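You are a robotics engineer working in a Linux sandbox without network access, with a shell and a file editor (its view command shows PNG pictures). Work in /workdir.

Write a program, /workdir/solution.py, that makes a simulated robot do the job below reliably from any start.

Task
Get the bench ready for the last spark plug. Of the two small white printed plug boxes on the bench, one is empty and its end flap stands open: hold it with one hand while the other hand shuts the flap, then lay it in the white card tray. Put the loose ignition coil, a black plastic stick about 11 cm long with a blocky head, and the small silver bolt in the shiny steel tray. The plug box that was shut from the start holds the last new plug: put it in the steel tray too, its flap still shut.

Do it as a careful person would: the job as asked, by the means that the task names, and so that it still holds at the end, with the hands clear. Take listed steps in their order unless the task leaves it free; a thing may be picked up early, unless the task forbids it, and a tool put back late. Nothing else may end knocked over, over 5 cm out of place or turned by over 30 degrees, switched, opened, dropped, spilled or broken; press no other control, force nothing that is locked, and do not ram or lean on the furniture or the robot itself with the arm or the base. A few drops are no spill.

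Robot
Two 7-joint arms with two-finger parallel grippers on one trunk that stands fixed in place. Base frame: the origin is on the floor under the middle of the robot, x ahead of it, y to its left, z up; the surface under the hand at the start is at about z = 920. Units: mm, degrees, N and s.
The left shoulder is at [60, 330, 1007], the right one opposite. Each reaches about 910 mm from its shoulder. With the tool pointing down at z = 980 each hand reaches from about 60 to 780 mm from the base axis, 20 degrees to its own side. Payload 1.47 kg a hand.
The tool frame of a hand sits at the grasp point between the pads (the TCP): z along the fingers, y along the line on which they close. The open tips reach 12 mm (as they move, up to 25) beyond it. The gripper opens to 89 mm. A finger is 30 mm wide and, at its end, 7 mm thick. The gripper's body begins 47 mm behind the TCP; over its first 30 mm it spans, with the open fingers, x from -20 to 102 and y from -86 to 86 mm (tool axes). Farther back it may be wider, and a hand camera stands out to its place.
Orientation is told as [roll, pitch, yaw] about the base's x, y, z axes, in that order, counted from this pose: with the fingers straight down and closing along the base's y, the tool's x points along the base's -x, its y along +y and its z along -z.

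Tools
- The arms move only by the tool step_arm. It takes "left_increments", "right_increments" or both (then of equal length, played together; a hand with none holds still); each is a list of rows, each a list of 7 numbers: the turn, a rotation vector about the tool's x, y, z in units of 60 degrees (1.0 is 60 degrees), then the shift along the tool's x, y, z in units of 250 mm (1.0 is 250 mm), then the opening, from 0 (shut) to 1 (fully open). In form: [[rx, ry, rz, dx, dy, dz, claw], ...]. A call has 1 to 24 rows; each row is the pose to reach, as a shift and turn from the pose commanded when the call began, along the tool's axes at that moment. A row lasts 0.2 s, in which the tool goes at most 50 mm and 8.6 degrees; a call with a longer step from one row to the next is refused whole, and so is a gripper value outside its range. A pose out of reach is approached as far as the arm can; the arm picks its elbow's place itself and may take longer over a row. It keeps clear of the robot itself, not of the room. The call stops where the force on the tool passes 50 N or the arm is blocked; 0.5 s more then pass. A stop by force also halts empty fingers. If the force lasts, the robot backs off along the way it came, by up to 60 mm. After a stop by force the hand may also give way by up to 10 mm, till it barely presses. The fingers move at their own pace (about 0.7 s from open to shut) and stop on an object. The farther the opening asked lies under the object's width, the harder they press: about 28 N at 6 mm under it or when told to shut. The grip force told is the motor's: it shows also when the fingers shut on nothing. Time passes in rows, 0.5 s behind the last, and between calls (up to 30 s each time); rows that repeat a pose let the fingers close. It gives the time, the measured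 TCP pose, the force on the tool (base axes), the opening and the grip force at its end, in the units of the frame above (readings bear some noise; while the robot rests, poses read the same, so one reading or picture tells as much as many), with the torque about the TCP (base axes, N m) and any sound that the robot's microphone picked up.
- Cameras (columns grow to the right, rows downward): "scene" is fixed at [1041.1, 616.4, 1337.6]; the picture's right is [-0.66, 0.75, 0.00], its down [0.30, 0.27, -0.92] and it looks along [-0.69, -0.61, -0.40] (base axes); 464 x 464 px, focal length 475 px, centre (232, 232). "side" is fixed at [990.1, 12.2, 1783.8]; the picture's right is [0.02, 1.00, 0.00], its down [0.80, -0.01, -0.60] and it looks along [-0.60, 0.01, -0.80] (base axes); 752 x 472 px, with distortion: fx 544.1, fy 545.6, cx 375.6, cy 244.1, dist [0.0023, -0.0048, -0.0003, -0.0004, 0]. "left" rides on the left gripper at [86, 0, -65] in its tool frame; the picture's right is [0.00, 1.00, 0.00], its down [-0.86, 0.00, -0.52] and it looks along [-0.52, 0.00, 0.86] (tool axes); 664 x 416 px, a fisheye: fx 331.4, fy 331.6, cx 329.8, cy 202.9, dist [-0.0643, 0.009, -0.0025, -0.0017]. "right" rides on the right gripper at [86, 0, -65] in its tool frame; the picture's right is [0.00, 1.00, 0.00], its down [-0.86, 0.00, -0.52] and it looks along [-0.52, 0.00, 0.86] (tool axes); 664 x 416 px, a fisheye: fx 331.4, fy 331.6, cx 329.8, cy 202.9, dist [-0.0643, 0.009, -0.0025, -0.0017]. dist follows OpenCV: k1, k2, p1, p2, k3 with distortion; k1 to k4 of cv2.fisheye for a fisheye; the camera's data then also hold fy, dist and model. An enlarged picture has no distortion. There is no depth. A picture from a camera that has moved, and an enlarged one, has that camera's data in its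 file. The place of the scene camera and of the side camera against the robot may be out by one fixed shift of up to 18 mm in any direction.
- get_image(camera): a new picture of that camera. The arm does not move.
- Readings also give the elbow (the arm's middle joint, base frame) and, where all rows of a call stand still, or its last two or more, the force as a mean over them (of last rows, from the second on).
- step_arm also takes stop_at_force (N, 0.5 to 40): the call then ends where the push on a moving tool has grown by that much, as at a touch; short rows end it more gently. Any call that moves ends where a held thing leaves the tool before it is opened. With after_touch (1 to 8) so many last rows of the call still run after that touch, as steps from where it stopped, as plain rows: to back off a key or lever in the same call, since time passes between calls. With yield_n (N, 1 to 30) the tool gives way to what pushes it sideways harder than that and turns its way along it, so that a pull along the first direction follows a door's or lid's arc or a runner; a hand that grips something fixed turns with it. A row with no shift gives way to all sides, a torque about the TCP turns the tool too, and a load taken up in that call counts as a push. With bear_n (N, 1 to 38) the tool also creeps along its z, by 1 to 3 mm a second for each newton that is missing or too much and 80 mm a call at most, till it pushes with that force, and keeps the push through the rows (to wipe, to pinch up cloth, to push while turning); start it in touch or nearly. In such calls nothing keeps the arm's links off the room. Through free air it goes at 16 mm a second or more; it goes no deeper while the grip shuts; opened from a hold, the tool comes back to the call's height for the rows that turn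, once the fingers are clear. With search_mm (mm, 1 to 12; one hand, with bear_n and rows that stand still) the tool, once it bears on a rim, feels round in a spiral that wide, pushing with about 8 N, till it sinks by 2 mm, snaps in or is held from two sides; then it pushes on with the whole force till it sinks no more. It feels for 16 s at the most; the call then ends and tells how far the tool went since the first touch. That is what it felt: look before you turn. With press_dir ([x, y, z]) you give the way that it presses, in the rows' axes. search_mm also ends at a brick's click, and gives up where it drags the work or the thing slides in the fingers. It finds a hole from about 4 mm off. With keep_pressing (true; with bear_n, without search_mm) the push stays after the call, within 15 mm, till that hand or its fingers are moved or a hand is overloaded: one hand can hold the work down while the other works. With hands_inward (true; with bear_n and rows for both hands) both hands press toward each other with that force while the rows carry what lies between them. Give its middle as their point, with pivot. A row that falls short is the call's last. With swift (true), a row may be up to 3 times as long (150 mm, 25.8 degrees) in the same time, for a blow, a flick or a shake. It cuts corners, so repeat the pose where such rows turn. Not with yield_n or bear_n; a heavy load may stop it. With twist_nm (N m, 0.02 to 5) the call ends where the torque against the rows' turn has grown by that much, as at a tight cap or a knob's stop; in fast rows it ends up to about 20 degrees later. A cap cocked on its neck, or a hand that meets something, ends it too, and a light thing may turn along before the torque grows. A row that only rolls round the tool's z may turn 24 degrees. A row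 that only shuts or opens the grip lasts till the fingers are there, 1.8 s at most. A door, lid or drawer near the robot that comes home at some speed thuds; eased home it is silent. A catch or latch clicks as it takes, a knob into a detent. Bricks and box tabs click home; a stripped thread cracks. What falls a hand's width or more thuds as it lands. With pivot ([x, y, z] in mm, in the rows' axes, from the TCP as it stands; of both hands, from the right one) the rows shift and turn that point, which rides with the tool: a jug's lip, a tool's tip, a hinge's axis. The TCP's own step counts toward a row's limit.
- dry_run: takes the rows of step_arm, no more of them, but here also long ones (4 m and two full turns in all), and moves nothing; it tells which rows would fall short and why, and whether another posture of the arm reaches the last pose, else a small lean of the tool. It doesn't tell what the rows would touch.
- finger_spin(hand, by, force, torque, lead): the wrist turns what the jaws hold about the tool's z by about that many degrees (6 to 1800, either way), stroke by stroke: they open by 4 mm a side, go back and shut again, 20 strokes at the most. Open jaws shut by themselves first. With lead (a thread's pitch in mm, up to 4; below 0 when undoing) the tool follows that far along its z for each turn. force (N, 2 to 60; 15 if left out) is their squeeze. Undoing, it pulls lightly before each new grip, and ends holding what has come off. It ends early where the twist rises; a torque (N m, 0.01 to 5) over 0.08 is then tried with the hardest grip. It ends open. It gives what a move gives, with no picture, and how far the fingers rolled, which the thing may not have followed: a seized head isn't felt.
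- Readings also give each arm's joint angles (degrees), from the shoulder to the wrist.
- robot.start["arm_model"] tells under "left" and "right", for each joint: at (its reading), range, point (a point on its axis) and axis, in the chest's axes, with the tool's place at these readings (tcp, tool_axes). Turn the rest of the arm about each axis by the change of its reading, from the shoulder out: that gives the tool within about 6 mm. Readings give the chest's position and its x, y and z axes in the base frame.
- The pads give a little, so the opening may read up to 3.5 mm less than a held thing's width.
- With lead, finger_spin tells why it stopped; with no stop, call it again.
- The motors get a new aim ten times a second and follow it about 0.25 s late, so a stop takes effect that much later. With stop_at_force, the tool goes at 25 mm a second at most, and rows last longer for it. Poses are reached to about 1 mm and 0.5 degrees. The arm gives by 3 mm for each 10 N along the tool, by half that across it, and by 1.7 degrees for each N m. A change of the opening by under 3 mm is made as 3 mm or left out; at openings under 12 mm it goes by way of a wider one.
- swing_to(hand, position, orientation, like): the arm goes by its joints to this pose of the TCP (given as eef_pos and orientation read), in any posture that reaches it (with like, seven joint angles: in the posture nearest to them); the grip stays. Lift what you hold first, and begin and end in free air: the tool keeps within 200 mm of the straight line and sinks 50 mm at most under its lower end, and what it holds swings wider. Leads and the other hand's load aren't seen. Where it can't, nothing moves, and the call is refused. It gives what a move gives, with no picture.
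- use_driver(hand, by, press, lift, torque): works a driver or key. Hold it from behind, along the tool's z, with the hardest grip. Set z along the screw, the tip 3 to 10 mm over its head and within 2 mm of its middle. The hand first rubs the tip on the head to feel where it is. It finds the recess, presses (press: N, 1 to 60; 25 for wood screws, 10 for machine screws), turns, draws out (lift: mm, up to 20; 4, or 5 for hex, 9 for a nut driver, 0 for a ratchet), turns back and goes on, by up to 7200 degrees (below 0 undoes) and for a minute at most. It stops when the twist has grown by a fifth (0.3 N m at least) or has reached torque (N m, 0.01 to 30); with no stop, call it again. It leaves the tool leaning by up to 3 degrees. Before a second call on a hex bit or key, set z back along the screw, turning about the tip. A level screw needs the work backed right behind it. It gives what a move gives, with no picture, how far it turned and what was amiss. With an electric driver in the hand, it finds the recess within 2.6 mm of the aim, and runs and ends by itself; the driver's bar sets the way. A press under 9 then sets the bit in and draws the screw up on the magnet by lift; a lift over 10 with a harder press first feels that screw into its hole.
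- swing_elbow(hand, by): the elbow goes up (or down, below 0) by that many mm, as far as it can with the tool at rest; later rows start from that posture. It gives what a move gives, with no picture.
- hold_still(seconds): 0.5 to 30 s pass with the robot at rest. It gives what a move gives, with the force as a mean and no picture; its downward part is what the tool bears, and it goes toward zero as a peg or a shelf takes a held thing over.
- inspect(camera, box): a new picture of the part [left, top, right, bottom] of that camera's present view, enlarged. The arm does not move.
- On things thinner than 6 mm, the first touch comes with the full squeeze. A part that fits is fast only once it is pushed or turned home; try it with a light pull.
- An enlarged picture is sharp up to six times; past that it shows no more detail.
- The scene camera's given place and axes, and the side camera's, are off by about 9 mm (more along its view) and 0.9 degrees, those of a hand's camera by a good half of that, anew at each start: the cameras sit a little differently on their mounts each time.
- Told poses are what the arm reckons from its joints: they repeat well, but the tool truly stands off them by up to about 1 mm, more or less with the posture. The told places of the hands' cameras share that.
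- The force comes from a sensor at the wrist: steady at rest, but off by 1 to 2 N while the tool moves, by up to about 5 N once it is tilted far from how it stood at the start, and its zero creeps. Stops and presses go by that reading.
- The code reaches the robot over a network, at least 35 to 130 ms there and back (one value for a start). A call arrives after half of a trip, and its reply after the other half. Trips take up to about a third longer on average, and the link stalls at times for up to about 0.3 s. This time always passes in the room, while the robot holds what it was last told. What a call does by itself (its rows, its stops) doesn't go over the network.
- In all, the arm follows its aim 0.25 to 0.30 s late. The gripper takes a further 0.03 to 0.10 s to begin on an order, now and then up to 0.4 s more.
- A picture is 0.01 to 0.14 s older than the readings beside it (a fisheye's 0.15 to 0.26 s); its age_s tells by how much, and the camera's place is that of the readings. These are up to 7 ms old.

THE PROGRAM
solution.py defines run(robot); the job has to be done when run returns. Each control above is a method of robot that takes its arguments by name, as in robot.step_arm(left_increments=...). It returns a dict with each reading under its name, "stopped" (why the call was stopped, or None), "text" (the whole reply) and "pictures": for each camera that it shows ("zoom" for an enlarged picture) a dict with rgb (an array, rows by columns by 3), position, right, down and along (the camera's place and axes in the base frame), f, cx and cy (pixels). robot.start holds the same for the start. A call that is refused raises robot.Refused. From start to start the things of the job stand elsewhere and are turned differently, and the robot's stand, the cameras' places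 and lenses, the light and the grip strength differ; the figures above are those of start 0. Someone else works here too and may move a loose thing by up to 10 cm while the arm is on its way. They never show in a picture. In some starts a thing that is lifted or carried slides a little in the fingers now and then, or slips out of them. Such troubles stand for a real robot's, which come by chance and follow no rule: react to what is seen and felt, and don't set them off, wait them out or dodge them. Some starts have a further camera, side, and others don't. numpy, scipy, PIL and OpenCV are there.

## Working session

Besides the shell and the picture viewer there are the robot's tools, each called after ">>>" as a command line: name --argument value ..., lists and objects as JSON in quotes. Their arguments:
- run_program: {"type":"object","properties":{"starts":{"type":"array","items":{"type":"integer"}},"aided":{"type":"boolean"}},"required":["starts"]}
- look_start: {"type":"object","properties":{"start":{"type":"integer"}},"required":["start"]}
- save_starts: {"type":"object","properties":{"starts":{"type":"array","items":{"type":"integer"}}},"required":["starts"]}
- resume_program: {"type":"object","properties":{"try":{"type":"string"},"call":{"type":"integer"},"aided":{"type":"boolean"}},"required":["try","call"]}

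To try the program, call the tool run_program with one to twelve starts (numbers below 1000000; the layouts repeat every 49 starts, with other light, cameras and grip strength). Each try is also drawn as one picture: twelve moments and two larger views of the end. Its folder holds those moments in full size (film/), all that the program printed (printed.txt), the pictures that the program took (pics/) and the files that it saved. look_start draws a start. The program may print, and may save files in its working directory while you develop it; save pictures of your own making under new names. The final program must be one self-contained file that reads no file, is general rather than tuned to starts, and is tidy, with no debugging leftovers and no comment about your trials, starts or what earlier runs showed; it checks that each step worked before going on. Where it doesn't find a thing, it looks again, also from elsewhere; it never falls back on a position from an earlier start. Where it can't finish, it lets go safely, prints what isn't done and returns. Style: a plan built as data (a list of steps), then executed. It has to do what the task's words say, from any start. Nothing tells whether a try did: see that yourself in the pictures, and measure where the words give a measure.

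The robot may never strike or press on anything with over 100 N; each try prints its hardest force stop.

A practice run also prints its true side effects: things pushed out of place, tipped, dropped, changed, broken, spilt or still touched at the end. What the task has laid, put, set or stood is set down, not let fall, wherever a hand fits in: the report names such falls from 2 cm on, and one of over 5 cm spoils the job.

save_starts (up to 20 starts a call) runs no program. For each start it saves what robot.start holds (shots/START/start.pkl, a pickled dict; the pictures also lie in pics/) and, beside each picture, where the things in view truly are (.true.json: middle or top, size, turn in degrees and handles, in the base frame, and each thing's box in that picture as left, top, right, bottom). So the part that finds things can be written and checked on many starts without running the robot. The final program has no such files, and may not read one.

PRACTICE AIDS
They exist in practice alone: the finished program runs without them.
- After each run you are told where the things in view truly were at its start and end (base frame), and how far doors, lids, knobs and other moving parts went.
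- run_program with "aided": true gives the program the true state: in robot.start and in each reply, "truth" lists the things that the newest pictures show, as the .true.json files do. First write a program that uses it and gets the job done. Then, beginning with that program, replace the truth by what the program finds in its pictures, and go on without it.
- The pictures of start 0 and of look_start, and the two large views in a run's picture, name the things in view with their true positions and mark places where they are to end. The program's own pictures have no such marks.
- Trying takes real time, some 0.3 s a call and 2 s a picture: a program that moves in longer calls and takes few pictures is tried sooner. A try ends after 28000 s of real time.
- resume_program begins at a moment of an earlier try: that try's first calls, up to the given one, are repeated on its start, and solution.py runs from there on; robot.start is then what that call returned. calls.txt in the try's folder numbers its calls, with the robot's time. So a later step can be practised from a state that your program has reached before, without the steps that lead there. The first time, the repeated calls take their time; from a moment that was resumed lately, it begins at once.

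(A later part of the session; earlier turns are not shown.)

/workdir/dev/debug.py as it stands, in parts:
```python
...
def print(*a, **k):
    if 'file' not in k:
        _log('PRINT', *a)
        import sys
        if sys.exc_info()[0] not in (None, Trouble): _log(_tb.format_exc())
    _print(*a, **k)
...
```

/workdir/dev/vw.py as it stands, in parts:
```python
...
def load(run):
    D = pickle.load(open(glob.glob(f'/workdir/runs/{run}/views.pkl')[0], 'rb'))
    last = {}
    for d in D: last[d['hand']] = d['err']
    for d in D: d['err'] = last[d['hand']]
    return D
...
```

>>> run_program --starts '[20417,179,180,181,182,183,184,185,186,187,188,189]'

```text
start 20417: the program ran to its end; ended at 357 s after 191 calls; force stops 0; side effects: none; picture: runs/031_start20417/film.png
truly, at the start (base frame, mm): number 1 plug box middle [701.0, -274.0, 932.0], turned -150.0 degrees; end flap middle [649.0, -304.0, 953.0], turned to 130.0 degrees (shut 0.0, open 170.0); white card tray middle [435.0, -135.0, 935.0], turned 63.0 degrees; coil bolt middle [405.0, 154.0, 925.0], turned -90.0 degrees; steel parts tray middle [370.0, 279.0, 932.0], turned -165.0 degrees; ignition coil middle [807.0, 339.0, 932.0], turned -82.0 degrees; number 3 plug box middle [750.0, -150.0, 932.0], turned -90.0 degrees; cardboard plug sleeve middle [573.0, -80.0, 927.0], turned -80.0 degrees; cardboard plug sleeve middle [614.0, -154.0, 927.0], turned -150.0 degrees; old number 1 spark plug middle [746.0, 166.0, 927.0], turned 113.0 degrees
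truly, at the end (base frame, mm): number 1 plug box middle [435.0, -136.0, 936.0], turned -117.0 degrees; end flap middle [412.0, -181.0, 936.0], turned to 0.0 degrees (shut 0.0, open 170.0); white card tray middle [435.0, -135.0, 935.0], turned 63.0 degrees; coil bolt middle [334.0, 233.0, 929.0], turned 164.0 degrees; steel parts tray middle [370.0, 279.0, 932.0], turned -165.0 degrees; ignition coil middle [358.0, 285.0, 936.0], turned -165.0 degrees; number 3 plug box middle [389.0, 262.0, 936.0], turned -165.0 degrees; end flap middle [340.0, 249.0, 936.0], turned to 0.0 degrees (shut 0.0, open 170.0); blue rag middle [645.0, -535.0, 926.0], its own corners [[573.0, -677.0, 923.0], [578.0, -676.0, 929.0], [580.0, -395.0, 929.0], [576.0, -396.0, 923.0]], 53% lying open
truly, parts that move: end flap turns from 0 (shut) to 170 (open) degrees: 130 at the start, 0 to 130 on the way, 0 at the end; end flap turns from 0 (shut) to 170 (open) degrees: 130 at the start, 130 to 130 on the way, 130 at the end; end flap turns from 0 (shut) to 170 (open) degrees: 0 at the start, 0 to 0 on the way, 0 at the end; blue ratchet reverse lever turns from -25 (shut) to 25 (open) degrees: 25 at the start, 25 to 25 on the way, 25 at the end; blue ratchet square drive turns from 0 (shut) to 360 (open) degrees: 0 at the start, 0 to 0 on the way, 0 at the end; end flap turns from 0 (shut) to 170 (open) degrees: 130 at the start, 130 to 130 on the way, 130 at the end; end flap turns from 0 (shut) to 170 (open) degrees: 130 at the start, 130 to 130 on the way, 130 at the end; end flap turns from 0 (shut) to 170 (open) degrees: 130 at the start, 130 to 130 on the way, 130 at the end
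Trying to put the coil in the steel tray: the coil is not between the fingers.
Trying to put the coil in the steel tray: the coil is not between the fingers.
Trying to put the coil in the steel tray: the fingers met something above the coil.
Trying to put the coil in the steel tray: the coil had first to be drawn clear of what lies by it.
The bench is ready.

start 179: the program ran to its end; ended at 405 s after 212 calls; force stops 0; side effects: none; picture: runs/031_start179/film.png
truly, at the start (base frame, mm): number 1 plug box middle [797.0, -417.0, 932.0], turned -179.0 degrees; end flap middle [736.0, -418.0, 953.0], turned to 130.0 degrees (shut 0.0, open 170.0); white card tray middle [341.0, -55.0, 935.0], turned -173.0 degrees; coil bolt middle [355.0, 103.0, 925.0], turned -90.0 degrees; steel parts tray middle [560.0, 271.0, 932.0], turned 75.0 degrees; ignition coil middle [757.0, 289.0, 932.0], turned -82.0 degrees; number 3 plug box middle [700.0, -200.0, 932.0], turned -90.0 degrees; cardboard plug sleeve middle [523.0, -130.0, 927.0], turned -80.0 degrees; cardboard plug sleeve middle [564.0, -204.0, 927.0], turned -150.0 degrees; old number 1 spark plug middle [696.0, 116.0, 927.0], turned 113.0 degrees
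truly, at the end (base frame, mm): number 1 plug box middle [336.0, -56.0, 936.0], turned -173.0 degrees; end flap middle [286.0, -62.0, 936.0], turned to 0.0 degrees (shut 0.0, open 170.0); white card tray middle [341.0, -55.0, 935.0], turned -173.0 degrees; coil bolt middle [581.0, 216.0, 929.0], turned -138.0 degrees; steel parts tray middle [560.0, 271.0, 932.0], turned 75.0 degrees; ignition coil middle [547.0, 265.0, 936.0], turned -105.0 degrees; number 3 plug box middle [585.0, 280.0, 936.0], turned -105.0 degrees; blue rag middle [594.0, -585.0, 926.0], its own corners [[523.0, -727.0, 923.0], [528.0, -726.0, 929.0], [529.0, -445.0, 929.0], [525.0, -446.0, 923.0]], 53% lying open; red screwdriver middle [635.0, 515.0, 933.0], turned -31.0 degrees
truly, parts that move: end flap turns from 0 (shut) to 170 (open) degrees: 130 at the start, 0 to 130 on the way, 0 at the end; blue ratchet reverse lever turns from -25 (shut) to 25 (open) degrees: 25 at the start, 25 to 25 on the way, 25 at the end; blue ratchet square drive turns from 0 (shut) to 360 (open) degrees: 0 at the start, 0 to 0 on the way, 0 at the end; end flap turns from 0 (shut) to 170 (open) degrees: 130 at the start, 130 to 130 on the way, 130 at the end; end flap turns from 0 (shut) to 170 (open) degrees: 0 at the start, 0 to 0 on the way, 0 at the end; end flap turns from 0 (shut) to 170 (open) degrees: 130 at the start, 130 to 130 on the way, 130 at the end; end flap turns from 0 (shut) to 170 (open) degrees: 130 at the start, 130 to 130 on the way, 130 at the end; end flap turns from 0 (shut) to 170 (open) degrees: 130 at the start, 130 to 130 on the way, 130 at the end
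Trying to put the coil in the steel tray: the coil is no longer where it was.
Trying to put the bolt in the steel tray: the bolt met something on its way down.
The bench is ready.

start 180: the program ran to its end; ended at 287 s after 142 calls; force stops 0; side effects: none; picture: runs/031_start180/film.png
truly, at the start (base frame, mm): number 1 plug box middle [701.0, -274.0, 932.0], turned -150.0 degrees; end flap middle [649.0, -304.0, 953.0], turned to 130.0 degrees (shut 0.0, open 170.0); white card tray middle [435.0, -135.0, 935.0], turned 63.0 degrees; coil bolt middle [405.0, 154.0, 925.0], turned -90.0 degrees; steel parts tray middle [370.0, 279.0, 932.0], turned -165.0 degrees; ignition coil middle [807.0, 339.0, 932.0], turned -82.0 degrees; number 3 plug box middle [750.0, -150.0, 932.0], turned -90.0 degrees; cardboard plug sleeve middle [614.0, -154.0, 927.0], turned -150.0 degrees; cardboard plug sleeve middle [573.0, -80.0, 927.0], turned -80.0 degrees; blue rag middle [645.0, -535.0, 926.0], its own corners [[573.0, -677.0, 923.0], [578.0, -676.0, 929.0], [580.0, -395.0, 929.0], [576.0, -396.0, 923.0]], 53% lying open
truly, at the end (base frame, mm): number 1 plug box middle [435.0, -137.0, 936.0], turned -118.0 degrees; end flap middle [412.0, -181.0, 936.0], turned to 0.0 degrees (shut 0.0, open 170.0); white card tray middle [435.0, -135.0, 935.0], turned 63.0 degrees; coil bolt middle [333.0, 234.0, 929.0], turned 162.0 degrees; steel parts tray middle [370.0, 279.0, 932.0], turned -165.0 degrees; ignition coil middle [357.0, 285.0, 936.0], turned -165.0 degrees; number 3 plug box middle [390.0, 263.0, 936.0], turned -165.0 degrees; end flap middle [342.0, 250.0, 936.0], turned to 0.0 degrees (shut 0.0, open 170.0); blue rag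 middle [645.0, -535.0, 926.0], its own corners [[573.0, -677.0, 923.0], [578.0, -676.0, 929.0], [580.0, -395.0, 929.0], [576.0, -396.0, 923.0]], 53% lying open
truly, parts that move: end flap turns from 0 (shut) to 170 (open) degrees: 130 at the start, 0 to 130 on the way, 0 at the end; end flap turns from 0 (shut) to 170 (open) degrees: 130 at the start, 130 to 130 on the way, 130 at the end; end flap turns from 0 (shut) to 170 (open) degrees: 0 at the start, 0 to 0 on the way, 0 at the end; blue ratchet reverse lever turns from -25 (shut) to 25 (open) degrees: 25 at the start, 25 to 25 on the way, 25 at the end; blue ratchet square drive turns from 0 (shut) to 360 (open) degrees: 0 at the start, 0 to 0 on the way, 0 at the end; end flap turns from 0 (shut) to 170 (open) degrees: 130 at the start, 130 to 130 on the way, 130 at the end; end flap turns from 0 (shut) to 170 (open) degrees: 130 at the start, 130 to 130 on the way, 130 at the end; end flap turns from 0 (shut) to 170 (open) degrees: 130 at the start, 130 to 130 on the way, 130 at the end
The bench is ready.

start 181: the program ran to its end; ended at 265 s after 139 calls; force stops 0; side effects: none; picture: runs/031_start181/film.png
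truly, at the start (base frame, mm): number 1 plug box middle [440.0, -325.0, 932.0], turned 69.0 degrees; end flap middle [461.0, -268.0, 953.0], turned to 130.0 degrees (shut 0.0, open 170.0); white card tray middle [400.0, 35.0, 935.0], turned 50.0 degrees; coil bolt middle [355.0, 204.0, 925.0], turned -90.0 degrees; steel parts tray middle [452.0, 271.0, 932.0], turned 80.0 degrees; ignition coil middle [757.0, 389.0, 932.0], turned -82.0 degrees; number 3 plug box middle [700.0, -100.0, 932.0], turned -90.0 degrees; cardboard plug sleeve middle [523.0, -30.0, 927.0], turned -80.0 degrees; cardboard plug sleeve middle [564.0, -104.0, 927.0], turned -150.0 degrees; end flap middle [700.0, -150.0, 932.0], turned to 0.0 degrees (shut 0.0, open 170.0); old number 1 spark plug middle [696.0, 216.0, 927.0], turned 113.0 degrees; old number 2 spark plug middle [710.0, 161.0, 927.0], turned 96.0 degrees
truly, at the end (base frame, mm): number 1 plug box middle [399.0, 33.0, 936.0], turned -130.0 degrees; end flap middle [367.0, -6.0, 936.0], turned to 0.0 degrees (shut 0.0, open 170.0); white card tray middle [400.0, 35.0, 935.0], turned 50.0 degrees; coil bolt middle [478.0, 218.0, 929.0], turned -132.0 degrees; steel parts tray middle [452.0, 271.0, 932.0], turned 80.0 degrees; ignition coil middle [439.0, 262.0, 936.0], turned -101.0 degrees; number 3 plug box middle [474.0, 282.0, 936.0], turned -100.0 degrees; blue rag middle [595.0, -485.0, 926.0], its own corners [[523.0, -627.0, 923.0], [528.0, -626.0, 929.0], [530.0, -345.0, 929.0], [526.0, -346.0, 923.0]], 53% lying open; end flap middle [466.0, 232.0, 936.0], turned to 0.0 degrees (shut 0.0, open 170.0); red screwdriver middle [635.0, 615.0, 933.0], turned -31.0 degrees
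truly, parts that move: end flap turns from 0 (shut) to 170 (open) degrees: 130 at the start, 130 to 130 on the way, 130 at the end; end flap turns from 0 (shut) to 170 (open) degrees: 0 at the start, 0 to 0 on the way, 0 at the end; end flap turns from 0 (shut) to 170 (open) degrees: 130 at the start, 0 to 130 on the way, 0 at the end; blue ratchet square drive turns from 0 (shut) to 360 (open) degrees: 0 at the start, 0 to 0 on the way, 0 at the end; blue ratchet reverse lever turns from -25 (shut) to 25 (open) degrees: 25 at the start, 25 to 25 on the way, 25 at the end; end flap turns from 0 (shut) to 170 (open) degrees: 130 at the start, 130 to 130 on the way, 130 at the end; end flap turns from 0 (shut) to 170 (open) degrees: 130 at the start, 130 to 130 on the way, 130 at the end; end flap turns from 0 (shut) to 170 (open) degrees: 130 at the start, 130 to 130 on the way, 130 at the end
The bench is ready.

start 182: the program ran to its end; ended at 272 s after 139 calls; force stops 0; side effects: none; picture: runs/031_start182/film.png
truly, at the start (base frame, mm): number 1 plug box middle [518.0, -241.0, 932.0], turned -95.0 degrees; end flap middle [513.0, -301.0, 953.0], turned to 130.0 degrees (shut 0.0, open 170.0); white card tray middle [318.0, -271.0, 935.0], turned -79.0 degrees; coil bolt middle [305.0, 153.0, 925.0], turned -90.0 degrees; steel parts tray middle [424.0, 331.0, 932.0], turned -59.0 degrees; ignition coil middle [707.0, 339.0, 932.0], turned -82.0 degrees; number 3 plug box middle [650.0, -150.0, 932.0], turned -90.0 degrees; cardboard plug sleeve middle [473.0, -80.0, 927.0], turned -80.0 degrees; cardboard plug sleeve middle [514.0, -154.0, 927.0], turned -150.0 degrees
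truly, at the end (base frame, mm): number 1 plug box middle [318.0, -269.0, 936.0], turned 100.0 degrees; end flap middle [309.0, -219.0, 936.0], turned to 0.0 degrees (shut 0.0, open 170.0); white card tray middle [318.0, -271.0, 935.0], turned -79.0 degrees; coil bolt middle [474.0, 306.0, 929.0], turned -91.0 degrees; steel parts tray middle [424.0, 331.0, 932.0], turned -59.0 degrees; ignition coil middle [420.0, 311.0, 936.0], turned -59.0 degrees; number 3 plug box middle [434.0, 354.0, 936.0], turned -59.0 degrees; end flap middle [460.0, 311.0, 936.0], turned to 0.0 degrees (shut 0.0, open 170.0); blue rag middle [544.0, -535.0, 926.0], its own corners [[473.0, -677.0, 923.0], [478.0, -676.0, 929.0], [480.0, -395.0, 929.0], [475.0, -396.0, 923.0]], 53% lying open; red screwdriver middle [585.0, 565.0, 933.0], turned -31.0 degrees
truly, parts that move: end flap turns from 0 (shut) to 170 (open) degrees: 130 at the start, 0 to 130 on the way, 0 at the end; blue ratchet square drive turns from 0 (shut) to 360 (open) degrees: 0 at the start, 0 to 0 on the way, 0 at the end; end flap turns from 0 (shut) to 170 (open) degrees: 130 at the start, 130 to 130 on the way, 130 at the end; end flap turns from 0 (shut) to 170 (open) degrees: 0 at the start, 0 to 0 on the way, 0 at the end; blue ratchet reverse lever turns from -25 (shut) to 25 (open) degrees: 25 at the start, 25 to 25 on the way, 25 at the end; end flap turns from 0 (shut) to 170 (open) degrees: 130 at the start, 130 to 130 on the way, 130 at the end; end flap turns from 0 (shut) to 170 (open) degrees: 130 at the start, 130 to 130 on the way, 130 at the end; end flap turns from 0 (shut) to 170 (open) degrees: 130 at the start, 130 to 130 on the way, 130 at the end
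The bench is ready.

start 183: the program ran to its end; ended at 260 s after 137 calls; force stops 0; side effects: none; picture: runs/031_start183/film.png
truly, at the start (base frame, mm): number 1 plug box middle [757.0, -193.0, 932.0], turned 178.0 degrees; end flap middle [697.0, -191.0, 953.0], turned to 130.0 degrees (shut 0.0, open 170.0); white card tray middle [404.0, 28.0, 935.0], turned -33.0 degrees; coil bolt middle [405.0, 204.0, 925.0], turned -90.0 degrees; steel parts tray middle [471.0, 391.0, 932.0], turned -15.0 degrees; ignition coil middle [807.0, 389.0, 932.0], turned -82.0 degrees; number 3 plug box middle [750.0, -100.0, 932.0], turned -90.0 degrees; cardboard plug sleeve middle [573.0, -30.0, 927.0], turned -80.0 degrees; cardboard plug sleeve middle [614.0, -104.0, 927.0], turned -150.0 degrees
truly, at the end (base frame, mm): number 1 plug box middle [400.0, 30.0, 936.0], turned 148.0 degrees; end flap middle [358.0, 56.0, 936.0], turned to 0.0 degrees (shut 0.0, open 170.0); white card tray middle [404.0, 28.0, 935.0], turned -33.0 degrees; coil bolt middle [525.0, 411.0, 929.0], turned -47.0 degrees; steel parts tray middle [471.0, 391.0, 932.0], turned -15.0 degrees; ignition coil middle [480.0, 374.0, 936.0], turned -11.0 degrees; number 3 plug box middle [462.0, 414.0, 936.0], turned -15.0 degrees; end flap middle [511.0, 401.0, 936.0], turned to 0.0 degrees (shut 0.0, open 170.0); blue rag middle [645.0, -485.0, 926.0], its own corners [[573.0, -627.0, 923.0], [578.0, -626.0, 929.0], [580.0, -345.0, 929.0], [576.0, -346.0, 923.0]], 53% lying open
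truly, parts that move: end flap turns from 0 (shut) to 170 (open) degrees: 130 at the start, 0 to 130 on the way, 0 at the end; blue ratchet square drive turns from 0 (shut) to 360 (open) degrees: 0 at the start, 0 to 0 on the way, 0 at the end; blue ratchet reverse lever turns from -25 (shut) to 25 (open) degrees: 25 at the start, 25 to 25 on the way, 25 at the end; end flap turns from 0 (shut) to 170 (open) degrees: 130 at the start, 130 to 130 on the way, 130 at the end; end flap turns from 0 (shut) to 170 (open) degrees: 0 at the start, 0 to 0 on the way, 0 at the end; end flap turns from 0 (shut) to 170 (open) degrees: 130 at the start, 130 to 130 on the way, 130 at the end; end flap turns from 0 (shut) to 170 (open) degrees: 130 at the start, 130 to 130 on the way, 130 at the end; end flap turns from 0 (shut) to 170 (open) degrees: 130 at the start, 130 to 130 on the way, 130 at the end
The bench is ready.

start 184: the program ran to its end; ended at 277 s after 140 calls; force stops 0; side effects: none; picture: runs/031_start184/film.png
truly, at the start (base frame, mm): number 1 plug box middle [421.0, -332.0, 932.0], turned -82.0 degrees; end flap middle [429.0, -392.0, 953.0], turned to 130.0 degrees (shut 0.0, open 170.0); white card tray middle [290.0, -205.0, 935.0], turned -104.0 degrees; coil bolt middle [305.0, 203.0, 925.0], turned -90.0 degrees; steel parts tray middle [424.0, 238.0, 932.0], turned -29.0 degrees; ignition coil middle [707.0, 389.0, 932.0], turned -82.0 degrees; number 3 plug box middle [650.0, -100.0, 932.0], turned -90.0 degrees; cardboard plug sleeve middle [473.0, -30.0, 927.0], turned -80.0 degrees; cardboard plug sleeve middle [514.0, -104.0, 927.0], turned -150.0 degrees; old number 2 spark plug middle [660.0, 161.0,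 927.0], turned 96.0 degrees; old number 1 spark plug middle [646.0, 216.0, 927.0], turned 113.0 degrees; blue rag middle [544.0, -485.0, 926.0], its own corners [[473.0, -627.0, 923.0], [478.0, -626.0, 929.0], [480.0, -345.0, 929.0], [476.0, -346.0, 923.0]], 53% lying open; end flap middle [650.0, -150.0, 932.0], turned to 0.0 degrees (shut 0.0, open 170.0)
truly, at the end (base frame, mm): number 1 plug box middle [291.0, -206.0, 936.0], turned -104.0 degrees; end flap middle [279.0, -255.0, 936.0], turned to 0.0 degrees (shut 0.0, open 170.0); white card tray middle [291.0, -205.0, 935.0], turned -104.0 degrees; coil bolt middle [366.0, 232.0, 929.0], turned 118.0 degrees; steel parts tray middle [424.0, 238.0, 932.0], turned -29.0 degrees; ignition coil middle [419.0, 254.0, 936.0], turned 150.0 degrees; number 3 plug box middle [426.0, 212.0, 936.0], turned -29.0 degrees; blue rag middle [544.0, -485.0, 926.0], its own corners [[473.0, -627.0, 923.0], [478.0, -626.0, 929.0], [480.0, -345.0, 929.0], [476.0, -346.0, 923.0]], 53% lying open; red screwdriver middle [585.0, 615.0, 933.0], turned -31.0 degrees; end flap middle [470.0, 187.0, 936.0], turned to 0.0 degrees (shut 0.0, open 170.0)
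truly, parts that move: end flap turns from 0 (shut) to 170 (open) degrees: 130 at the start, 130 to 130 on the way, 130 at the end; end flap turns from 0 (shut) to 170 (open) degrees: 0 at the start, 0 to 0 on the way, 0 at the end; end flap turns from 0 (shut) to 170 (open) degrees: 130 at the start, 0 to 130 on the way, 0 at the end; blue ratchet square drive turns from 0 (shut) to 360 (open) degrees: 0 at the start, 0 to 0 on the way, 0 at the end; blue ratchet reverse lever turns from -25 (shut) to 25 (open) degrees: 25 at the start, 25 to 25 on the way, 25 at the end; end flap turns from 0 (shut) to 170 (open) degrees: 130 at the start, 130 to 130 on the way, 130 at the end; end flap turns from 0 (shut) to 170 (open) degrees: 130 at the start, 130 to 130 on the way, 130 at the end; end flap turns from 0 (shut) to 170 (open) degrees: 130 at the start, 130 to 130 on the way, 130 at the end
The bench is ready.

start 185: the program ran to its end; ended at 347 s after 188 calls; force stops 0; side effects: none; picture: runs/031_start185/film.png
truly, at the start (base frame, mm): number 1 plug box middle [679.0, -204.0, 932.0], turned 146.0 degrees; end flap middle [629.0, -171.0, 953.0], turned to 130.0 degrees (shut 0.0, open 170.0); white card tray middle [348.0, 49.0, 935.0], turned -120.0 degrees; coil bolt middle [405.0, 203.0, 925.0], turned -90.0 degrees; steel parts tray middle [500.0, 338.0, 932.0], turned 57.0 degrees; ignition coil middle [807.0, 389.0, 932.0], turned -82.0 degrees; number 3 plug box middle [750.0, -100.0, 932.0], turned -90.0 degrees; vice jaw middle [292.0, -900.0, 990.0], slid to 0.0 (shut 0.0, open 80.0); cardboard plug sleeve middle [573.0, -30.0, 927.0], turned -80.0 degrees; blue rag middle [644.0, -485.0, 926.0], its own corners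 [[573.0, -627.0, 923.0], [578.0, -626.0, 929.0], [580.0, -345.0, 929.0], [576.0, -346.0, 923.0]], 53% lying open; vice screw bar middle [218.0, -900.0, 966.0], turned to 0.0 degrees (shut 0.0, open 200.0); cardboard plug sleeve middle [614.0, -104.0, 927.0], turned -150.0 degrees
truly, at the end (base frame, mm): number 1 plug box middle [348.0, 46.0, 936.0], turned -119.0 degrees; end flap middle [323.0, 2.0, 936.0], turned to 0.0 degrees (shut 0.0, open 170.0); white card tray middle [348.0, 49.0, 935.0], turned -120.0 degrees; coil bolt middle [502.0, 281.0, 929.0], turned -136.0 degrees; steel parts tray middle [500.0, 338.0, 932.0], turned 57.0 degrees; ignition coil middle [491.0, 336.0, 936.0], turned -135.0 degrees; number 3 plug box middle [527.0, 340.0, 936.0], turned -122.0 degrees; end flap middle [500.0, 297.0, 936.0], turned to 0.0 degrees (shut 0.0, open 170.0); blue rag middle [644.0, -485.0, 926.0], its own corners [[573.0, -627.0, 923.0], [578.0, -626.0, 929.0], [580.0, -345.0, 929.0], [576.0, -346.0, 923.0]], 53% lying open
truly, parts that move: end flap turns from 0 (shut) to 170 (open) degrees: 130 at the start, 0 to 130 on the way, 0 at the end; vice jaw slides from 0 (shut) to 80 (open) mm: 0 at the start, 0 to 0 on the way, 0 at the end; vice screw bar turns from 0 (shut) to 200 (open) degrees: 0 at the start, 0 to 0 on the way, 0 at the end; blue ratchet square drive turns from 0 (shut) to 360 (open) degrees: 0 at the start, 0 to 0 on the way, 0 at the end; blue ratchet reverse lever turns from -25 (shut) to 25 (open) degrees: 25 at the start, 25 to 25 on the way, 25 at the end; end flap turns from 0 (shut) to 170 (open) degrees: 130 at the start, 130 to 130 on the way, 130 at the end; end flap turns from 0 (shut) to 170 (open) degrees: 0 at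 the start, 0 to 0 on the way, 0 at the end; end flap turns from 0 (shut) to 170 (open) degrees: 130 at the start, 130 to 130 on the way, 130 at the end
Trying to shut the flap of the empty box: the empty box is not between the fingers.
Trying to put the coil in the steel tray: the coil is no longer where it was.
The bench is ready.

start 186: the program ran to its end; ended at 276 s after 139 calls; force stops 0; side effects: none; picture: runs/031_start186/film.png
truly, at the start (base frame, mm): number 1 plug box middle [687.0, -285.0, 932.0], turned 145.0 degrees; end flap middle [638.0, -250.0, 953.0], turned to 130.0 degrees (shut 0.0, open 170.0); white card tray middle [311.0, 11.0, 935.0], turned -95.0 degrees; coil bolt middle [355.0, 204.0, 925.0], turned -90.0 degrees; steel parts tray middle [552.0, 363.0, 932.0], turned 125.0 degrees; ignition coil middle [757.0, 389.0, 932.0], turned -82.0 degrees; number 3 plug box middle [700.0, -100.0, 932.0], turned -90.0 degrees; cardboard plug sleeve middle [564.0, -104.0, 927.0], turned -150.0 degrees; cardboard plug sleeve middle [523.0, -30.0, 927.0], turned -80.0 degrees
truly, at the end (base frame, mm): number 1 plug box middle [312.0, 9.0, 936.0], turned -95.0 degrees; end flap middle [308.0, -41.0, 936.0], turned to 0.0 degrees (shut 0.0, open 170.0); white card tray middle [311.0, 11.0, 935.0], turned -95.0 degrees; coil bolt middle [500.0, 384.0, 929.0], turned 92.0 degrees; steel parts tray middle [552.0, 363.0, 932.0], turned 125.0 degrees; ignition coil middle [554.0, 382.0, 936.0], turned 125.0 degrees; number 3 plug box middle [543.0, 338.0, 936.0], turned -55.0 degrees; blue rag middle [595.0, -485.0, 926.0], its own corners [[523.0, -627.0, 923.0], [528.0, -626.0, 929.0], [530.0, -345.0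, 929.0], [526.0, -346.0, 923.0]], 53% lying open; end flap middle [572.0, 297.0, 936.0], turned to 0.0 degrees (shut 0.0, open 170.0); red screwdriver middle [635.0, 615.0, 933.0], turned -31.0 degrees
truly, parts that move: end flap turns from 0 (shut) to 170 (open) degrees: 130 at the start, 0 to 130 on the way, 0 at the end; blue ratchet square drive turns from 0 (shut) to 360 (open) degrees: 0 at the start, 0 to 0 on the way, 0 at the end; blue ratchet reverse lever turns from -25 (shut) to 25 (open) degrees: 25 at the start, 25 to 25 on the way, 25 at the end; end flap turns from 0 (shut) to 170 (open) degrees: 130 at the start, 130 to 130 on the way, 130 at the end; end flap turns from 0 (shut) to 170 (open) degrees: 0 at the start, 0 to 0 on the way, 0 at the end; end flap turns from 0 (shut) to 170 (open) degrees: 130 at the start, 130 to 130 on the way, 130 at the end; end flap turns from 0 (shut) to 170 (open) degrees: 130 at the start, 17 to 130 on the way, 17 at the end; end flap turns from 0 (shut) to 170 (open) degrees: 130 at the start, 130 to 130 on the way, 130 at the end
The bench is ready.

start 187: the program ran to its end; ended at 374 s after 211 calls; force stops 0; side effects: none; picture: runs/031_start187/film.png
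truly, at the start (base frame, mm): number 1 plug box middle [518.0, -434.0, 932.0], turned -103.0 degrees; end flap middle [505.0, -493.0, 953.0], turned to 130.0 degrees (shut 0.0, open 170.0); white card tray middle [556.0, 94.0, 935.0], turned 155.0 degrees; coil bolt middle [405.0, 154.0, 925.0], turned -90.0 degrees; steel parts tray middle [380.0, 275.0, 932.0], turned 73.0 degrees; ignition coil middle [807.0, 339.0, 932.0], turned -82.0 degrees; number 3 plug box middle [750.0, -150.0, 932.0], turned -90.0 degrees; cardboard plug sleeve middle [573.0, -80.0, 927.0], turned -80.0 degrees; vice jaw middle [293.0, -950.0, 990.0], slid to 0.0 (shut 0.0, open 80.0); vice screw bar middle [218.0, -950.0, 966.0], turned to 0.0 degrees (shut 0.0, open 200.0); cardboard plug sleeve middle [614.0, -154.0, 927.0], turned -150.0 degrees; old number 1 spark plug middle [746.0, 166.0, 927.0], turned 113.0 degrees; old number 2 spark plug middle [760.0, 111.0, 927.0], turned 96.0 degrees
truly, at the end (base frame, mm): number 1 plug box middle [559.0, 94.0, 936.0], turned -26.0 degrees; end flap middle [604.0, 73.0, 936.0], turned to 0.0 degrees (shut 0.0, open 170.0); white card tray middle [556.0, 94.0, 935.0], turned 155.0 degrees; coil bolt middle [399.0, 221.0, 929.0], turned -140.0 degrees; steel parts tray middle [380.0, 275.0, 932.0], turned 74.0 degrees; ignition coil middle [364.0, 267.0, 936.0], turned -107.0 degrees; number 3 plug box middle [405.0, 284.0, 936.0], turned -106.0 degrees; end flap middle [391.0, 236.0, 936.0], turned to 0.0 degrees (shut 0.0, open 170.0); blue rag middle [645.0, -535.0, 926.0], its own corners [[573.0, -677.0, 923.0], [578.0, -676.0, 929.0], [580.0, -395.0, 929.0], [576.0, -396.0, 923.0]], 53% lying open
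truly, parts that move: end flap turns from 0 (shut) to 170 (open) degrees: 130 at the start, 0 to 130 on the way, 0 at the end; vice jaw slides from 0 (shut) to 80 (open) mm: 0 at the start, 0 to 0 on the way, 0 at the end; vice screw bar turns from 0 (shut) to 200 (open) degrees: 0 at the start, 0 to 0 on the way, 0 at the end; end flap turns from 0 (shut) to 170 (open) degrees: 130 at the start, 130 to 130 on the way, 130 at the end; end flap turns from 0 (shut) to 170 (open) degrees: 0 at the start, 0 to 0 on the way, 0 at the end; blue ratchet reverse lever turns from -25 (shut) to 25 (open) degrees: 25 at the start, 25 to 25 on the way, 25 at the end; blue ratchet square drive turns from 0 (shut) to 360 (open) degrees: 0 at the start, 0 to 0 on the way, 0 at the end; end flap turns from 0 (shut) to 170 (open) degrees: 130 at the start, 130 to 130 on the way, 130 at the end
Trying to shut the flap of the empty box: the empty box is not between the fingers.
Trying to shut the flap of the empty box: the empty box is not between the fingers.
Trying to put the coil in the steel tray: the coil is no longer where it was.
Trying to put the coil in the steel tray: the coil is not between the fingers.
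The bench is ready.

start 188: the program ran to its end; ended at 302 s after 155 calls; force stops 0; side effects: none; picture: runs/031_start188/film.png
truly, at the start (base frame, mm): number 1 plug box middle [777.0, -325.0, 932.0], turned -121.0 degrees; end flap middle [746.0, -377.0, 953.0], turned to 130.0 degrees (shut 0.0, open 170.0); white card tray middle [367.0, -121.0, 935.0], turned 141.0 degrees; coil bolt middle [405.0, 203.0, 925.0], turned -90.0 degrees; steel parts tray middle [588.0, 213.0, 932.0], turned -60.0 degrees; ignition coil middle [807.0, 389.0, 932.0], turned -82.0 degrees; number 3 plug box middle [750.0, -100.0, 932.0], turned -90.0 degrees; cardboard plug sleeve middle [573.0, -30.0, 927.0], turned -80.0 degrees; cardboard plug sleeve middle [614.0, -104.0, 927.0], turned -150.0 degrees
truly, at the end (base frame, mm): number 1 plug box middle [363.0, -119.0, 936.0], turned 141.0 degrees; end flap middle [324.0, -87.0, 936.0], turned to 0.0 degrees (shut 0.0, open 170.0); white card tray middle [367.0, -121.0, 935.0], turned 141.0 degrees; coil bolt middle [541.0, 239.0, 929.0], turned -94.0 degrees; steel parts tray middle [588.0, 213.0, 932.0], turned -60.0 degrees; ignition coil middle [604.0, 230.0, 947.0], turned -148.0 degrees; number 3 plug box middle [578.0, 188.0, 936.0], turned -60.0 degrees; blue rag middle [644.0, -485.0, 926.0], its own corners [[573.0, -627.0, 923.0], [578.0, -626.0, 929.0], [580.0, -345.0, 929.0], [576.0, -346.0, 923.0]], 53% lying open
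truly, parts that move: end flap turns from 0 (shut) to 170 (open) degrees: 130 at the start, 0 to 130 on the way, 0 at the end; blue ratchet square drive turns from 0 (shut) to 360 (open) degrees: 0 at the start, 0 to 0 on the way, 0 at the end; blue ratchet reverse lever turns from -25 (shut) to 25 (open) degrees: 25 at the start, 25 to 25 on the way, 25 at the end; end flap turns from 0 (shut) to 170 (open) degrees: 130 at the start, 130 to 130 on the way, 130 at the end; end flap turns from 0 (shut) to 170 (open) degrees: 0 at the start, 0 to 0 on the way, 0 at the end; end flap turns from 0 (shut) to 170 (open) degrees: 130 at the start, 130 to 130 on the way, 130 at the end; end flap turns from 0 (shut) to 170 (open) degrees: 130 at the start, 130 to 130 on the way, 130 at the end; end flap turns from 0 (shut) to 170 (open) degrees: 130 at the start, 130 to 130 on the way, 130 at the end
Trying to put the coil in the steel tray: the coil is not between the fingers.
The bench is ready.

start 189: the program ran to its end; ended at 274 s after 139 calls; force stops 0; side effects: none; picture: runs/031_start189/film.png
truly, at the start (base frame, mm): number 1 plug box middle [663.0, -412.0, 932.0], turned -71.0 degrees; end flap middle [682.0, -469.0, 953.0], turned to 130.0 degrees (shut 0.0, open 170.0); white card tray middle [334.0, -147.0, 935.0], turned 94.0 degrees; coil bolt middle [305.0, 103.0, 925.0], turned -90.0 degrees; steel parts tray middle [435.0, 239.0, 932.0], turned -32.0 degrees; ignition coil middle [707.0, 289.0, 932.0], turned -82.0 degrees; number 3 plug box middle [650.0, -200.0, 932.0], turned -90.0 degrees; cardboard plug sleeve middle [473.0, -130.0, 927.0], turned -80.0 degrees; old number 1 spark plug middle [646.0, 116.0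, 927.0], turned 113.0 degrees; vice jaw middle [192.0, -1000.0, 990.0], slid to 0.0 (shut 0.0, open 80.0); old number 2 spark plug middle [660.0, 61.0, 927.0], turned 96.0 degrees; blue rag middle [544.0, -585.0, 926.0], its own corners [[473.0, -727.0, 923.0], [478.0, -726.0, 929.0], [479.0, -445.0, 929.0], [475.0, -446.0, 923.0]], 53% lying open; cardboard plug sleeve middle [514.0, -204.0, 927.0], turned -150.0 degrees; vice screw bar middle [118.0, -1000.0, 966.0], turned to 0.0 degrees (shut 0.0, open 200.0)
truly, at the end (base frame, mm): number 1 plug box middle [335.0, -152.0, 936.0], turned -86.0 degrees; end flap middle [338.0, -202.0, 936.0], turned to 0.0 degrees (shut 0.0, open 170.0); white card tray middle [334.0, -147.0, 935.0], turned 94.0 degrees; coil bolt middle [492.0, 240.0, 929.0], turned -67.0 degrees; steel parts tray middle [435.0, 239.0, 932.0], turned -32.0 degrees; ignition coil middle [442.0, 218.0, 936.0], turned -32.0 degrees; number 3 plug box middle [434.0, 263.0, 936.0], turned -33.0 degrees; blue rag middle [544.0, -585.0, 926.0], its own corners [[473.0, -727.0, 923.0], [478.0, -726.0, 929.0], [479.0, -445.0, 929.0], [475.0, -446.0, 923.0]], 53% lying open; red screwdriver middle [585.0, 515.0, 933.0], turned -31.0 degrees; end flap middle [476.0, 236.0, 936.0], turned to 0.0 degrees (shut 0.0, open 170.0); short extension bar middle [615.0, 679.0, 928.0], turned -90.0 degrees
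truly, parts that move: end flap turns from 0 (shut) to 170 (open) degrees: 130 at the start, 0 to 130 on the way, 0 at the end; vice jaw slides from 0 (shut) to 80 (open) mm: 0 at the start, 0 to 0 on the way, 0 at the end; vice screw bar turns from 0 (shut) to 200 (open) degrees: 0 at the start, 0 to 0 on the way, 0 at the end; end flap turns from 0 (shut) to 170 (open) degrees: 130 at the start, 130 to 130 on the way, 130 at the end; end flap turns from 0 (shut) to 170 (open) degrees: 0 at the start, 0 to 0 on the way, 0 at the end; blue ratchet reverse lever turns from -25 (shut) to 25 (open) degrees: 25 at the start, 25 to 25 on the way, 25 at the end; blue ratchet square drive turns from 0 (shut) to 360 (open) degrees: 0 at the start, 0 to 0 on the way, 0 at the end; end flap turns from 0 (shut) to 170 (open) degrees: 130 at the start, 130 to 130 on the way, 130 at the end
The bench is ready.
```

```bash
cd /workdir && dev/L 031_start188 60 9999 | cut -c1-200; echo; grep -l "17 to 130\|on the way, 17" -r runs/*/printed.txt runs/*/*.txt 2>/dev/null | head; ls runs/031_start186 runs/031_start186/film
```

```text
[ 67 150.5] spot card tray M0.57* e0.75 m0.00 in0.98 ar0.56 seen1.00 (366.5,-120.7,920.0 h141)  [[0.57, -0.02]] ['empty box'] 0.3s
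[ 67 150.5] spot empty box M0.32  e0.38 m0.02 in0.87 ar0.01 seen1.00 (366.2,-119.9,936.0 h141)  [[-0.23, -0.34, -0.36]]  0.6s
[ 67 150.5] ===== put the coil in the steel tray
[ 67 150.5] grasp coil left along 3 flip 0 lean 0 roll -16 skew 0 open 37 crowd 0.0 onward 0.5 0.4s
[ 72 159.9] spot coil M0.75* e0.72 m0.70 in0.79 ar0.07 seen1.00 (798.6,385.5,932.0 h100)  [[0.75, -0.16]]  0.6s
[ 72 159.9] grasp coil left along 3 flip 0 lean 0 roll -16 skew 0 open 37 crowd 0.0 onward 0.5 0.3s
[ 75 163.8] spot coil M0.67* e0.73 m0.17 in0.86 ar0.05 seen1.00 (798.3,385.9,932.0 h99)  [[0.68, 0.12, -0.15]]  0.8s
[ 80 173.5] PRINT Trying to put the coil in the steel tray: the coil is not between the fingers.
[ 80 173.5] ===== put the coil in the steel tray
[ 84 178.7] spot coil M0.60* e0.66 m0.06 in0.90 ar0.03 seen1.00 (730.8,391.7,932.0 h93)  [[0.6, 0.08, -0.04]]  0.6s
[ 84 178.7] grasp coil left along 3 flip 0 lean 0 roll -8 skew 0 open 37 crowd 0.0 onward 0.5 0.2s
[ 87 182.2] spot coil M0.56  e0.69 m-0.04 in0.87 ar0.09 seen1.00 (733.2,389.5,932.0 h98)  [[0.59, -0.14]]  0.5s
[ 87 182.2] grasp coil left along 3 flip 0 lean 0 roll -8 skew 0 open 37 crowd 0.0 onward 0.5 0.2s
[ 90 185.6] spot coil M0.30  e0.66 m0.00 in0.95 ar0.55 seen1.00 (734,390.4,932.0 h98)  [[0.42, 0.14, -0.03]]  0.7s
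[ 98 200.9] spot steel tray M0.79* e0.85 m0.00 in1.00 ar0.27 seen0.66 (587.3,213.1,920.0 h120)  [[0.79, 0.33]]  0.3s
[ 98 200.9] set_down coil tool (602.3,232.1,952.8 h-60) thing (600.8,234.7,935.5 h-60)
[106 215.7] spot steel tray M0.81* e0.84 m0.00 in1.00 ar0.16 seen1.00 (587.5,213.2,920.0 h119)  [[0.81]] ['coil'] 0.3s
[106 215.7] spot coil M0.59* e0.60 m0.02 in0.99 ar0.01 seen1.00 (601.2,234.2,935.5 h-60)  [[]]  0.3s
[106 215.7] ===== put the bolt in the steel tray
[106 215.7] grasp bolt left along 2 flip 0 lean 0 roll 0 skew 0 open 28 crowd 0.0 onward 0.9 0.4s
[109 220.9] spot bolt M0.72* e0.74 m0.00 in1.00 ar0.02 seen1.00 (404.7,202.6,924.5 h32)  [[0.72, 0.05, -0.78]]  0.5s
[109 220.9] grasp bolt left along 2 flip 0 lean 0 roll 0 skew 0 open 28 crowd 0.0 onward 0.9 0.5s
[112 224.7] spot bolt M0.76* e0.82 m0.00 in0.99 ar0.04 seen1.00 (403.7,202,924.5 h34)  [[0.76, 0.12, -0.06]]  0.5s
[119 235.2] spot steel tray M0.80* e0.84 m0.00 in1.00 ar0.19 seen0.86 (587.7,212.2,920.0 h119)  [[0.8, -0.05]] ['coil'] 0.3s
[119 235.2] set_down bolt tool (540.5,239,950.4 h29) thing (538.8,238,928.0 h29)
[126 247.1] spot steel tray M0.81* e0.84 m0.00 in1.00 ar0.12 seen1.00 (587.8,212.5,920.0 h120)  [[0.81]] ['coil', 'bolt'] 0.3s
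[126 247.1] spot bolt M0.33  e0.41 m0.00 in1.00 ar0.06 seen1.00 (538.9,238.3,928.0 h30)  [[-0.22, -0.4, -0.5]]  0.4s
[126 247.1] ===== put the full box in the steel tray
[126 247.1] grasp full box left along 0 flip 0 lean 30 roll 16 skew 0 open 41 crowd 0.0 onward 0.7 0.4s
[129 252.9] spot full box M0.78* e0.68 m0.44 in1.00 ar0.02 seen1.00 (749.6,-99.5,932.5 h-90)  [[0.78, -0.06, -0.16]]  0.5s
[129 252.9] grasp full box left along 0 flip 0 lean 30 roll 16 skew 0 open 41 crowd 0.0 onward 0.7 0.4s
[132 257.4] spot full box M0.81* e0.73 m0.44 in0.98 ar0.04 seen1.00 (749.6,-99.5,932.5 h-90)  [[0.81, -0.04, -0.19]]  0.6s
[139 270.9] spot steel tray M0.67* e0.85 m0.00 in0.72 ar0.22 seen0.43 (587.8,213,920.0 h120)  [[]] ['coil', 'bolt'] 0.2s
[139 270.9] set_down full box tool (570.1,201.4,959.7 h-60 pitch30 roll0) thing (576.9,189.5,936.0 h-60)
[147 284.7] spot steel tray M0.79* e0.82 m0.00 in0.98 ar0.07 seen1.00 (587.5,213.3,920.0 h120)  [[0.79]] ['coil', 'bolt', 'full box'] 0.3s
[147 284.7] spot full box M0.43  e0.37 m0.52 in0.90 ar0.07 seen1.00 (577,190,936.0 h-60)  [[]]  0.3s
[147 284.7] ===== look into the trays once more
[150 290.5] spot steel tray M0.80* e0.83 m0.00 in0.98 ar0.09 seen1.00 (587.8,212.4,920.0 h120)  [[0.8, 0.12]] ['coil', 'bolt', 'full box'] 0.3s
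[150 290.5] spot coil M0.43  e0.49 m0.04 in0.90 ar0.02 seen1.00 (601.5,233.5,935.5 h-60)  [[-0.07]]  0.5s
[150 290.5] spot bolt M0.38  e0.44 m0.00 in1.00 ar0.05 seen1.00 (539,238.3,928.0 h30)  [[-0.33]]  0.4s
[150 290.5] spot full box M0.57* e0.49 m0.66 in0.85 ar0.02 seen1.00 (577.3,189.1,936.0 h-60)  [[]]  0.4s
[154 298.6] spot card tray M0.59* e0.77 m0.00 in0.98 ar0.56 seen1.00 (366.2,-120.7,920.0 h141)  [[0.59, 0.04]] ['empty box'] 0.3s
[154 298.6] spot empty box M0.36  e0.41 m0.20 in0.83 ar0.03 seen1.00 (365.9,-119.9,936.0 h141)  [[-0.31, -0.36, -0.43]]  0.5s
[154 298.6] ===== take the hands clear
[155 302.2] PRINT The bench is ready.

runs/031_start186:
calls.txt
film
film.png
log.txt
pics
printed.txt
solution.py
views.pkl

runs/031_start186/film:
00_0s.png
01_20s.png
02_32s.png
03_50s.png
04_99s.png
05_112s.png
06_135s.png
07_150s.png
08_180s.png
09_212s.png
10_238s.png
11_276s.png
```

View /workdir/runs/031_start188/film.png

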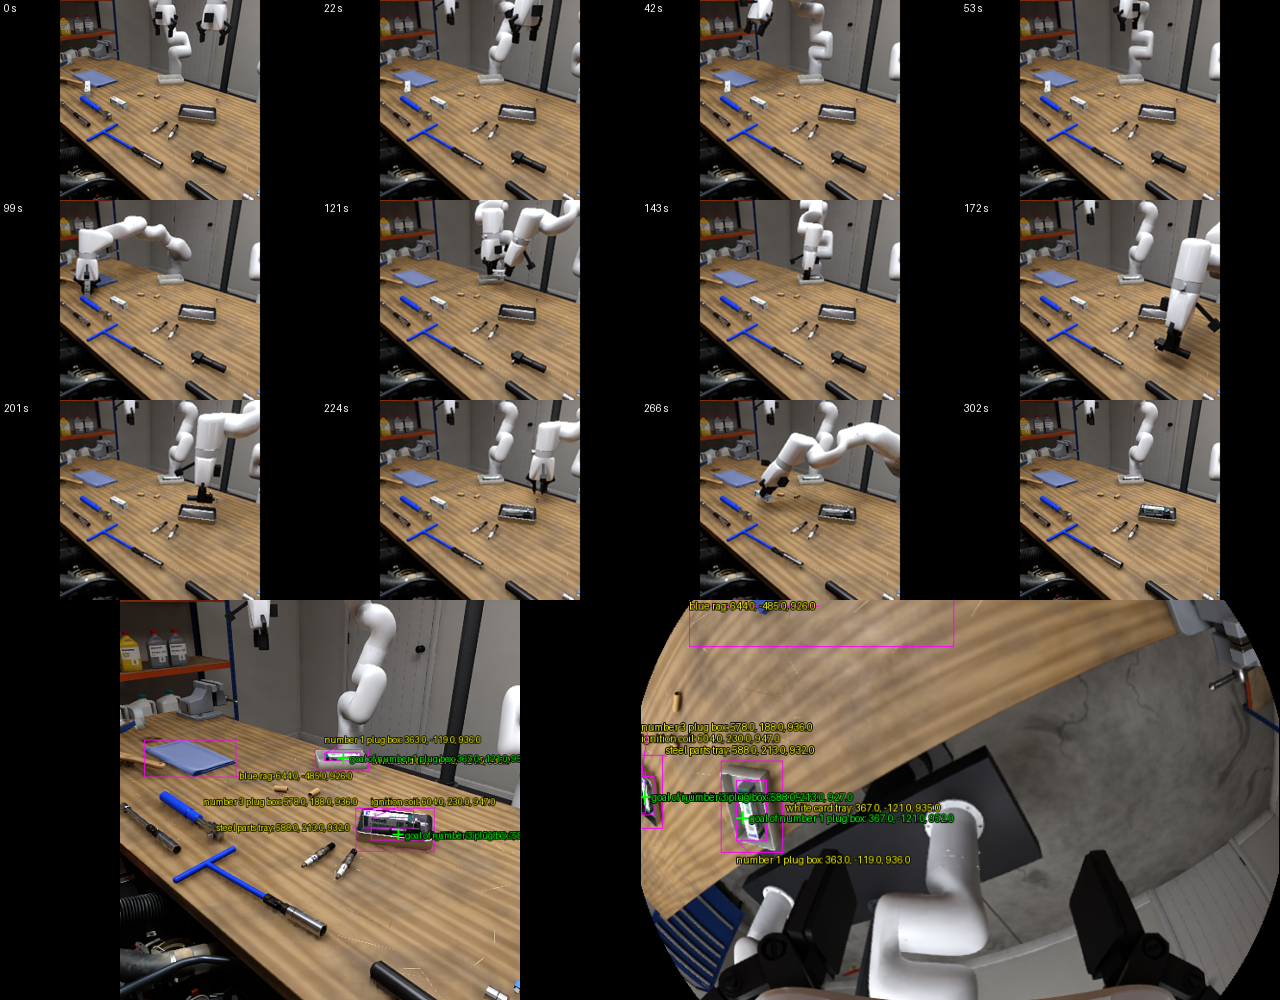

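View /workdir/runs/031_start186/film.png

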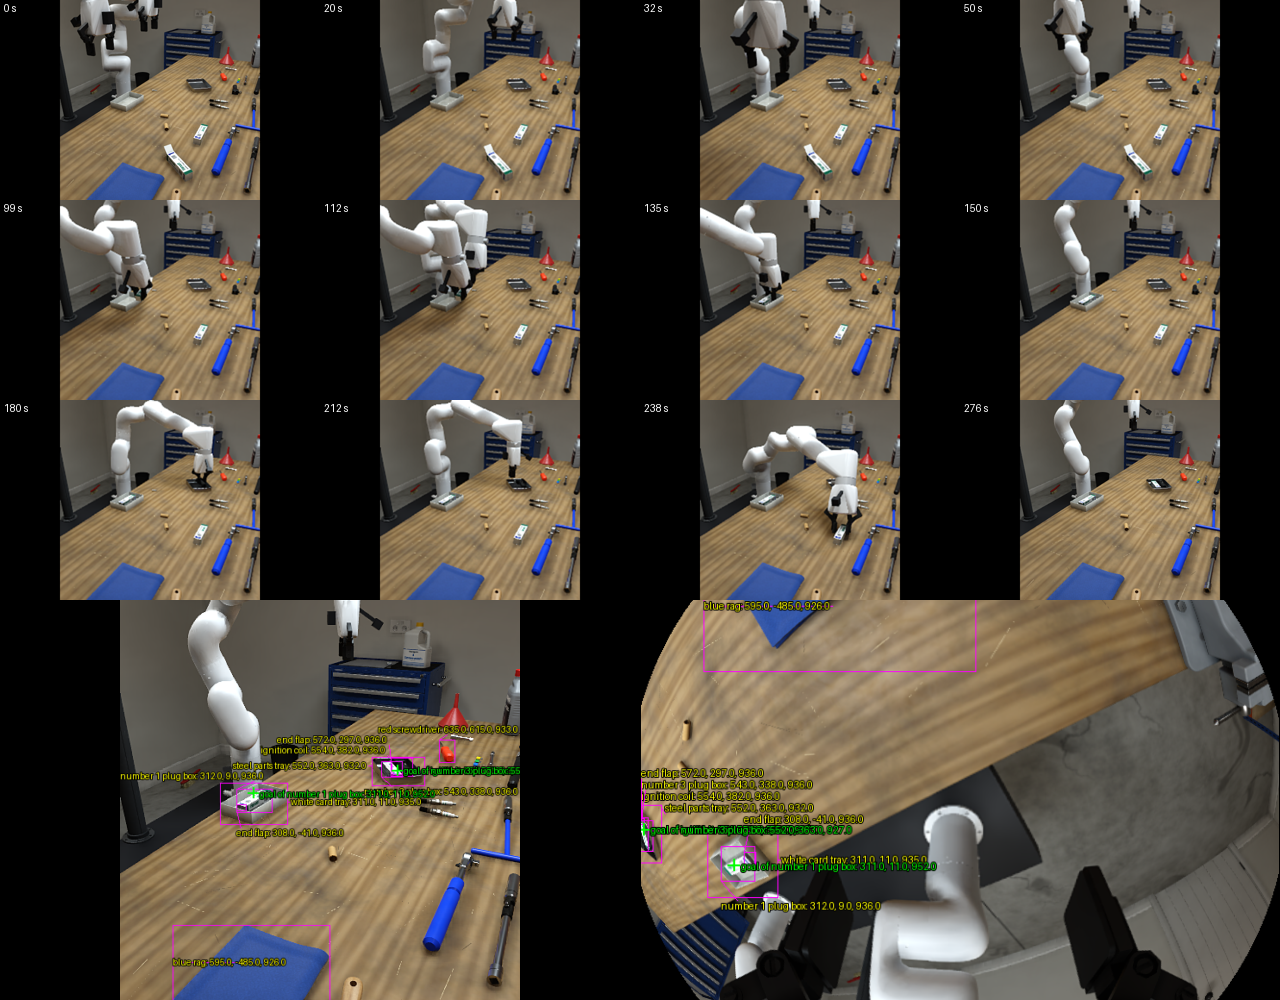

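```bash
cd /workdir && grep -n "spot steel tray\|spot card" runs/031_start186/log.txt | tail -2 | cut -c1-60; python3 dev/vw.py 2 031_start188:106,150 031_start186:134,138; python3 - <<'E'
import sys; sys.path.insert(0,'/workdir/dev')
import glob,json
for f in sorted(glob.glob('/workdir/shots/39/**/*.true.json',recursive=True))[:4]:
    t=json.load(open(f)); t=t if isinstance(t,list) else t.get('things',t)
    print(f,[(x['name'],x.get('centre') or x.get('middle')) for x in t if 'box' in x['name'] or 'flap' in x['name']])
E
```

```text
129:[135 268.1] spot steel tray M0.79* e0.82 m0.00 in0.98 ar
134:[138 272.7] spot card tray M0.63* e0.72 m0.00 in0.98 ar0
/workdir/shots/39/pics/000_left.true.json [('number 1 plug box', [687.0, -285.0, 932.0]), ('end flap', [637.0, -250.0, 953.0]), ('number 3 plug box', [700.0, -100.0, 932.0])]
/workdir/shots/39/pics/000_right.true.json [('number 1 plug box', [687.0, -285.0, 932.0]), ('end flap', [637.0, -250.0, 953.0]), ('number 3 plug box', [700.0, -100.0, 932.0])]
/workdir/shots/39/pics/000_scene.true.json [('number 1 plug box', [687.0, -285.0, 932.0]), ('end flap', [637.0, -250.0, 953.0]), ('number 3 plug box', [700.0, -100.0, 932.0])]
/workdir/shots/39/pics/000_side.true.json [('number 1 plug box', [687.0, -285.0, 932.0]), ('end flap', [637.0, -250.0, 953.0]), ('number 3 plug box', [700.0, -100.0, 932.0])]Traceback (most recent call last):
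  File "/workdir/dev/vw.py", line 37, in <module>
    for n in ns.split(','): ims.append(label(bgr(view(at(D, int(n))), True), f'{run}:{n}'))
                                                      ~~^^^^^^^^^^^
  File "/workdir/dev/vw.py", line 17, in at
    def at(D, n): return [d for d in D if d['n'] == n][-1]
                         ~~~~~~~~~~~~~~~~~~~~~~~~~~~~~^^^^
IndexError: list index out of range
```

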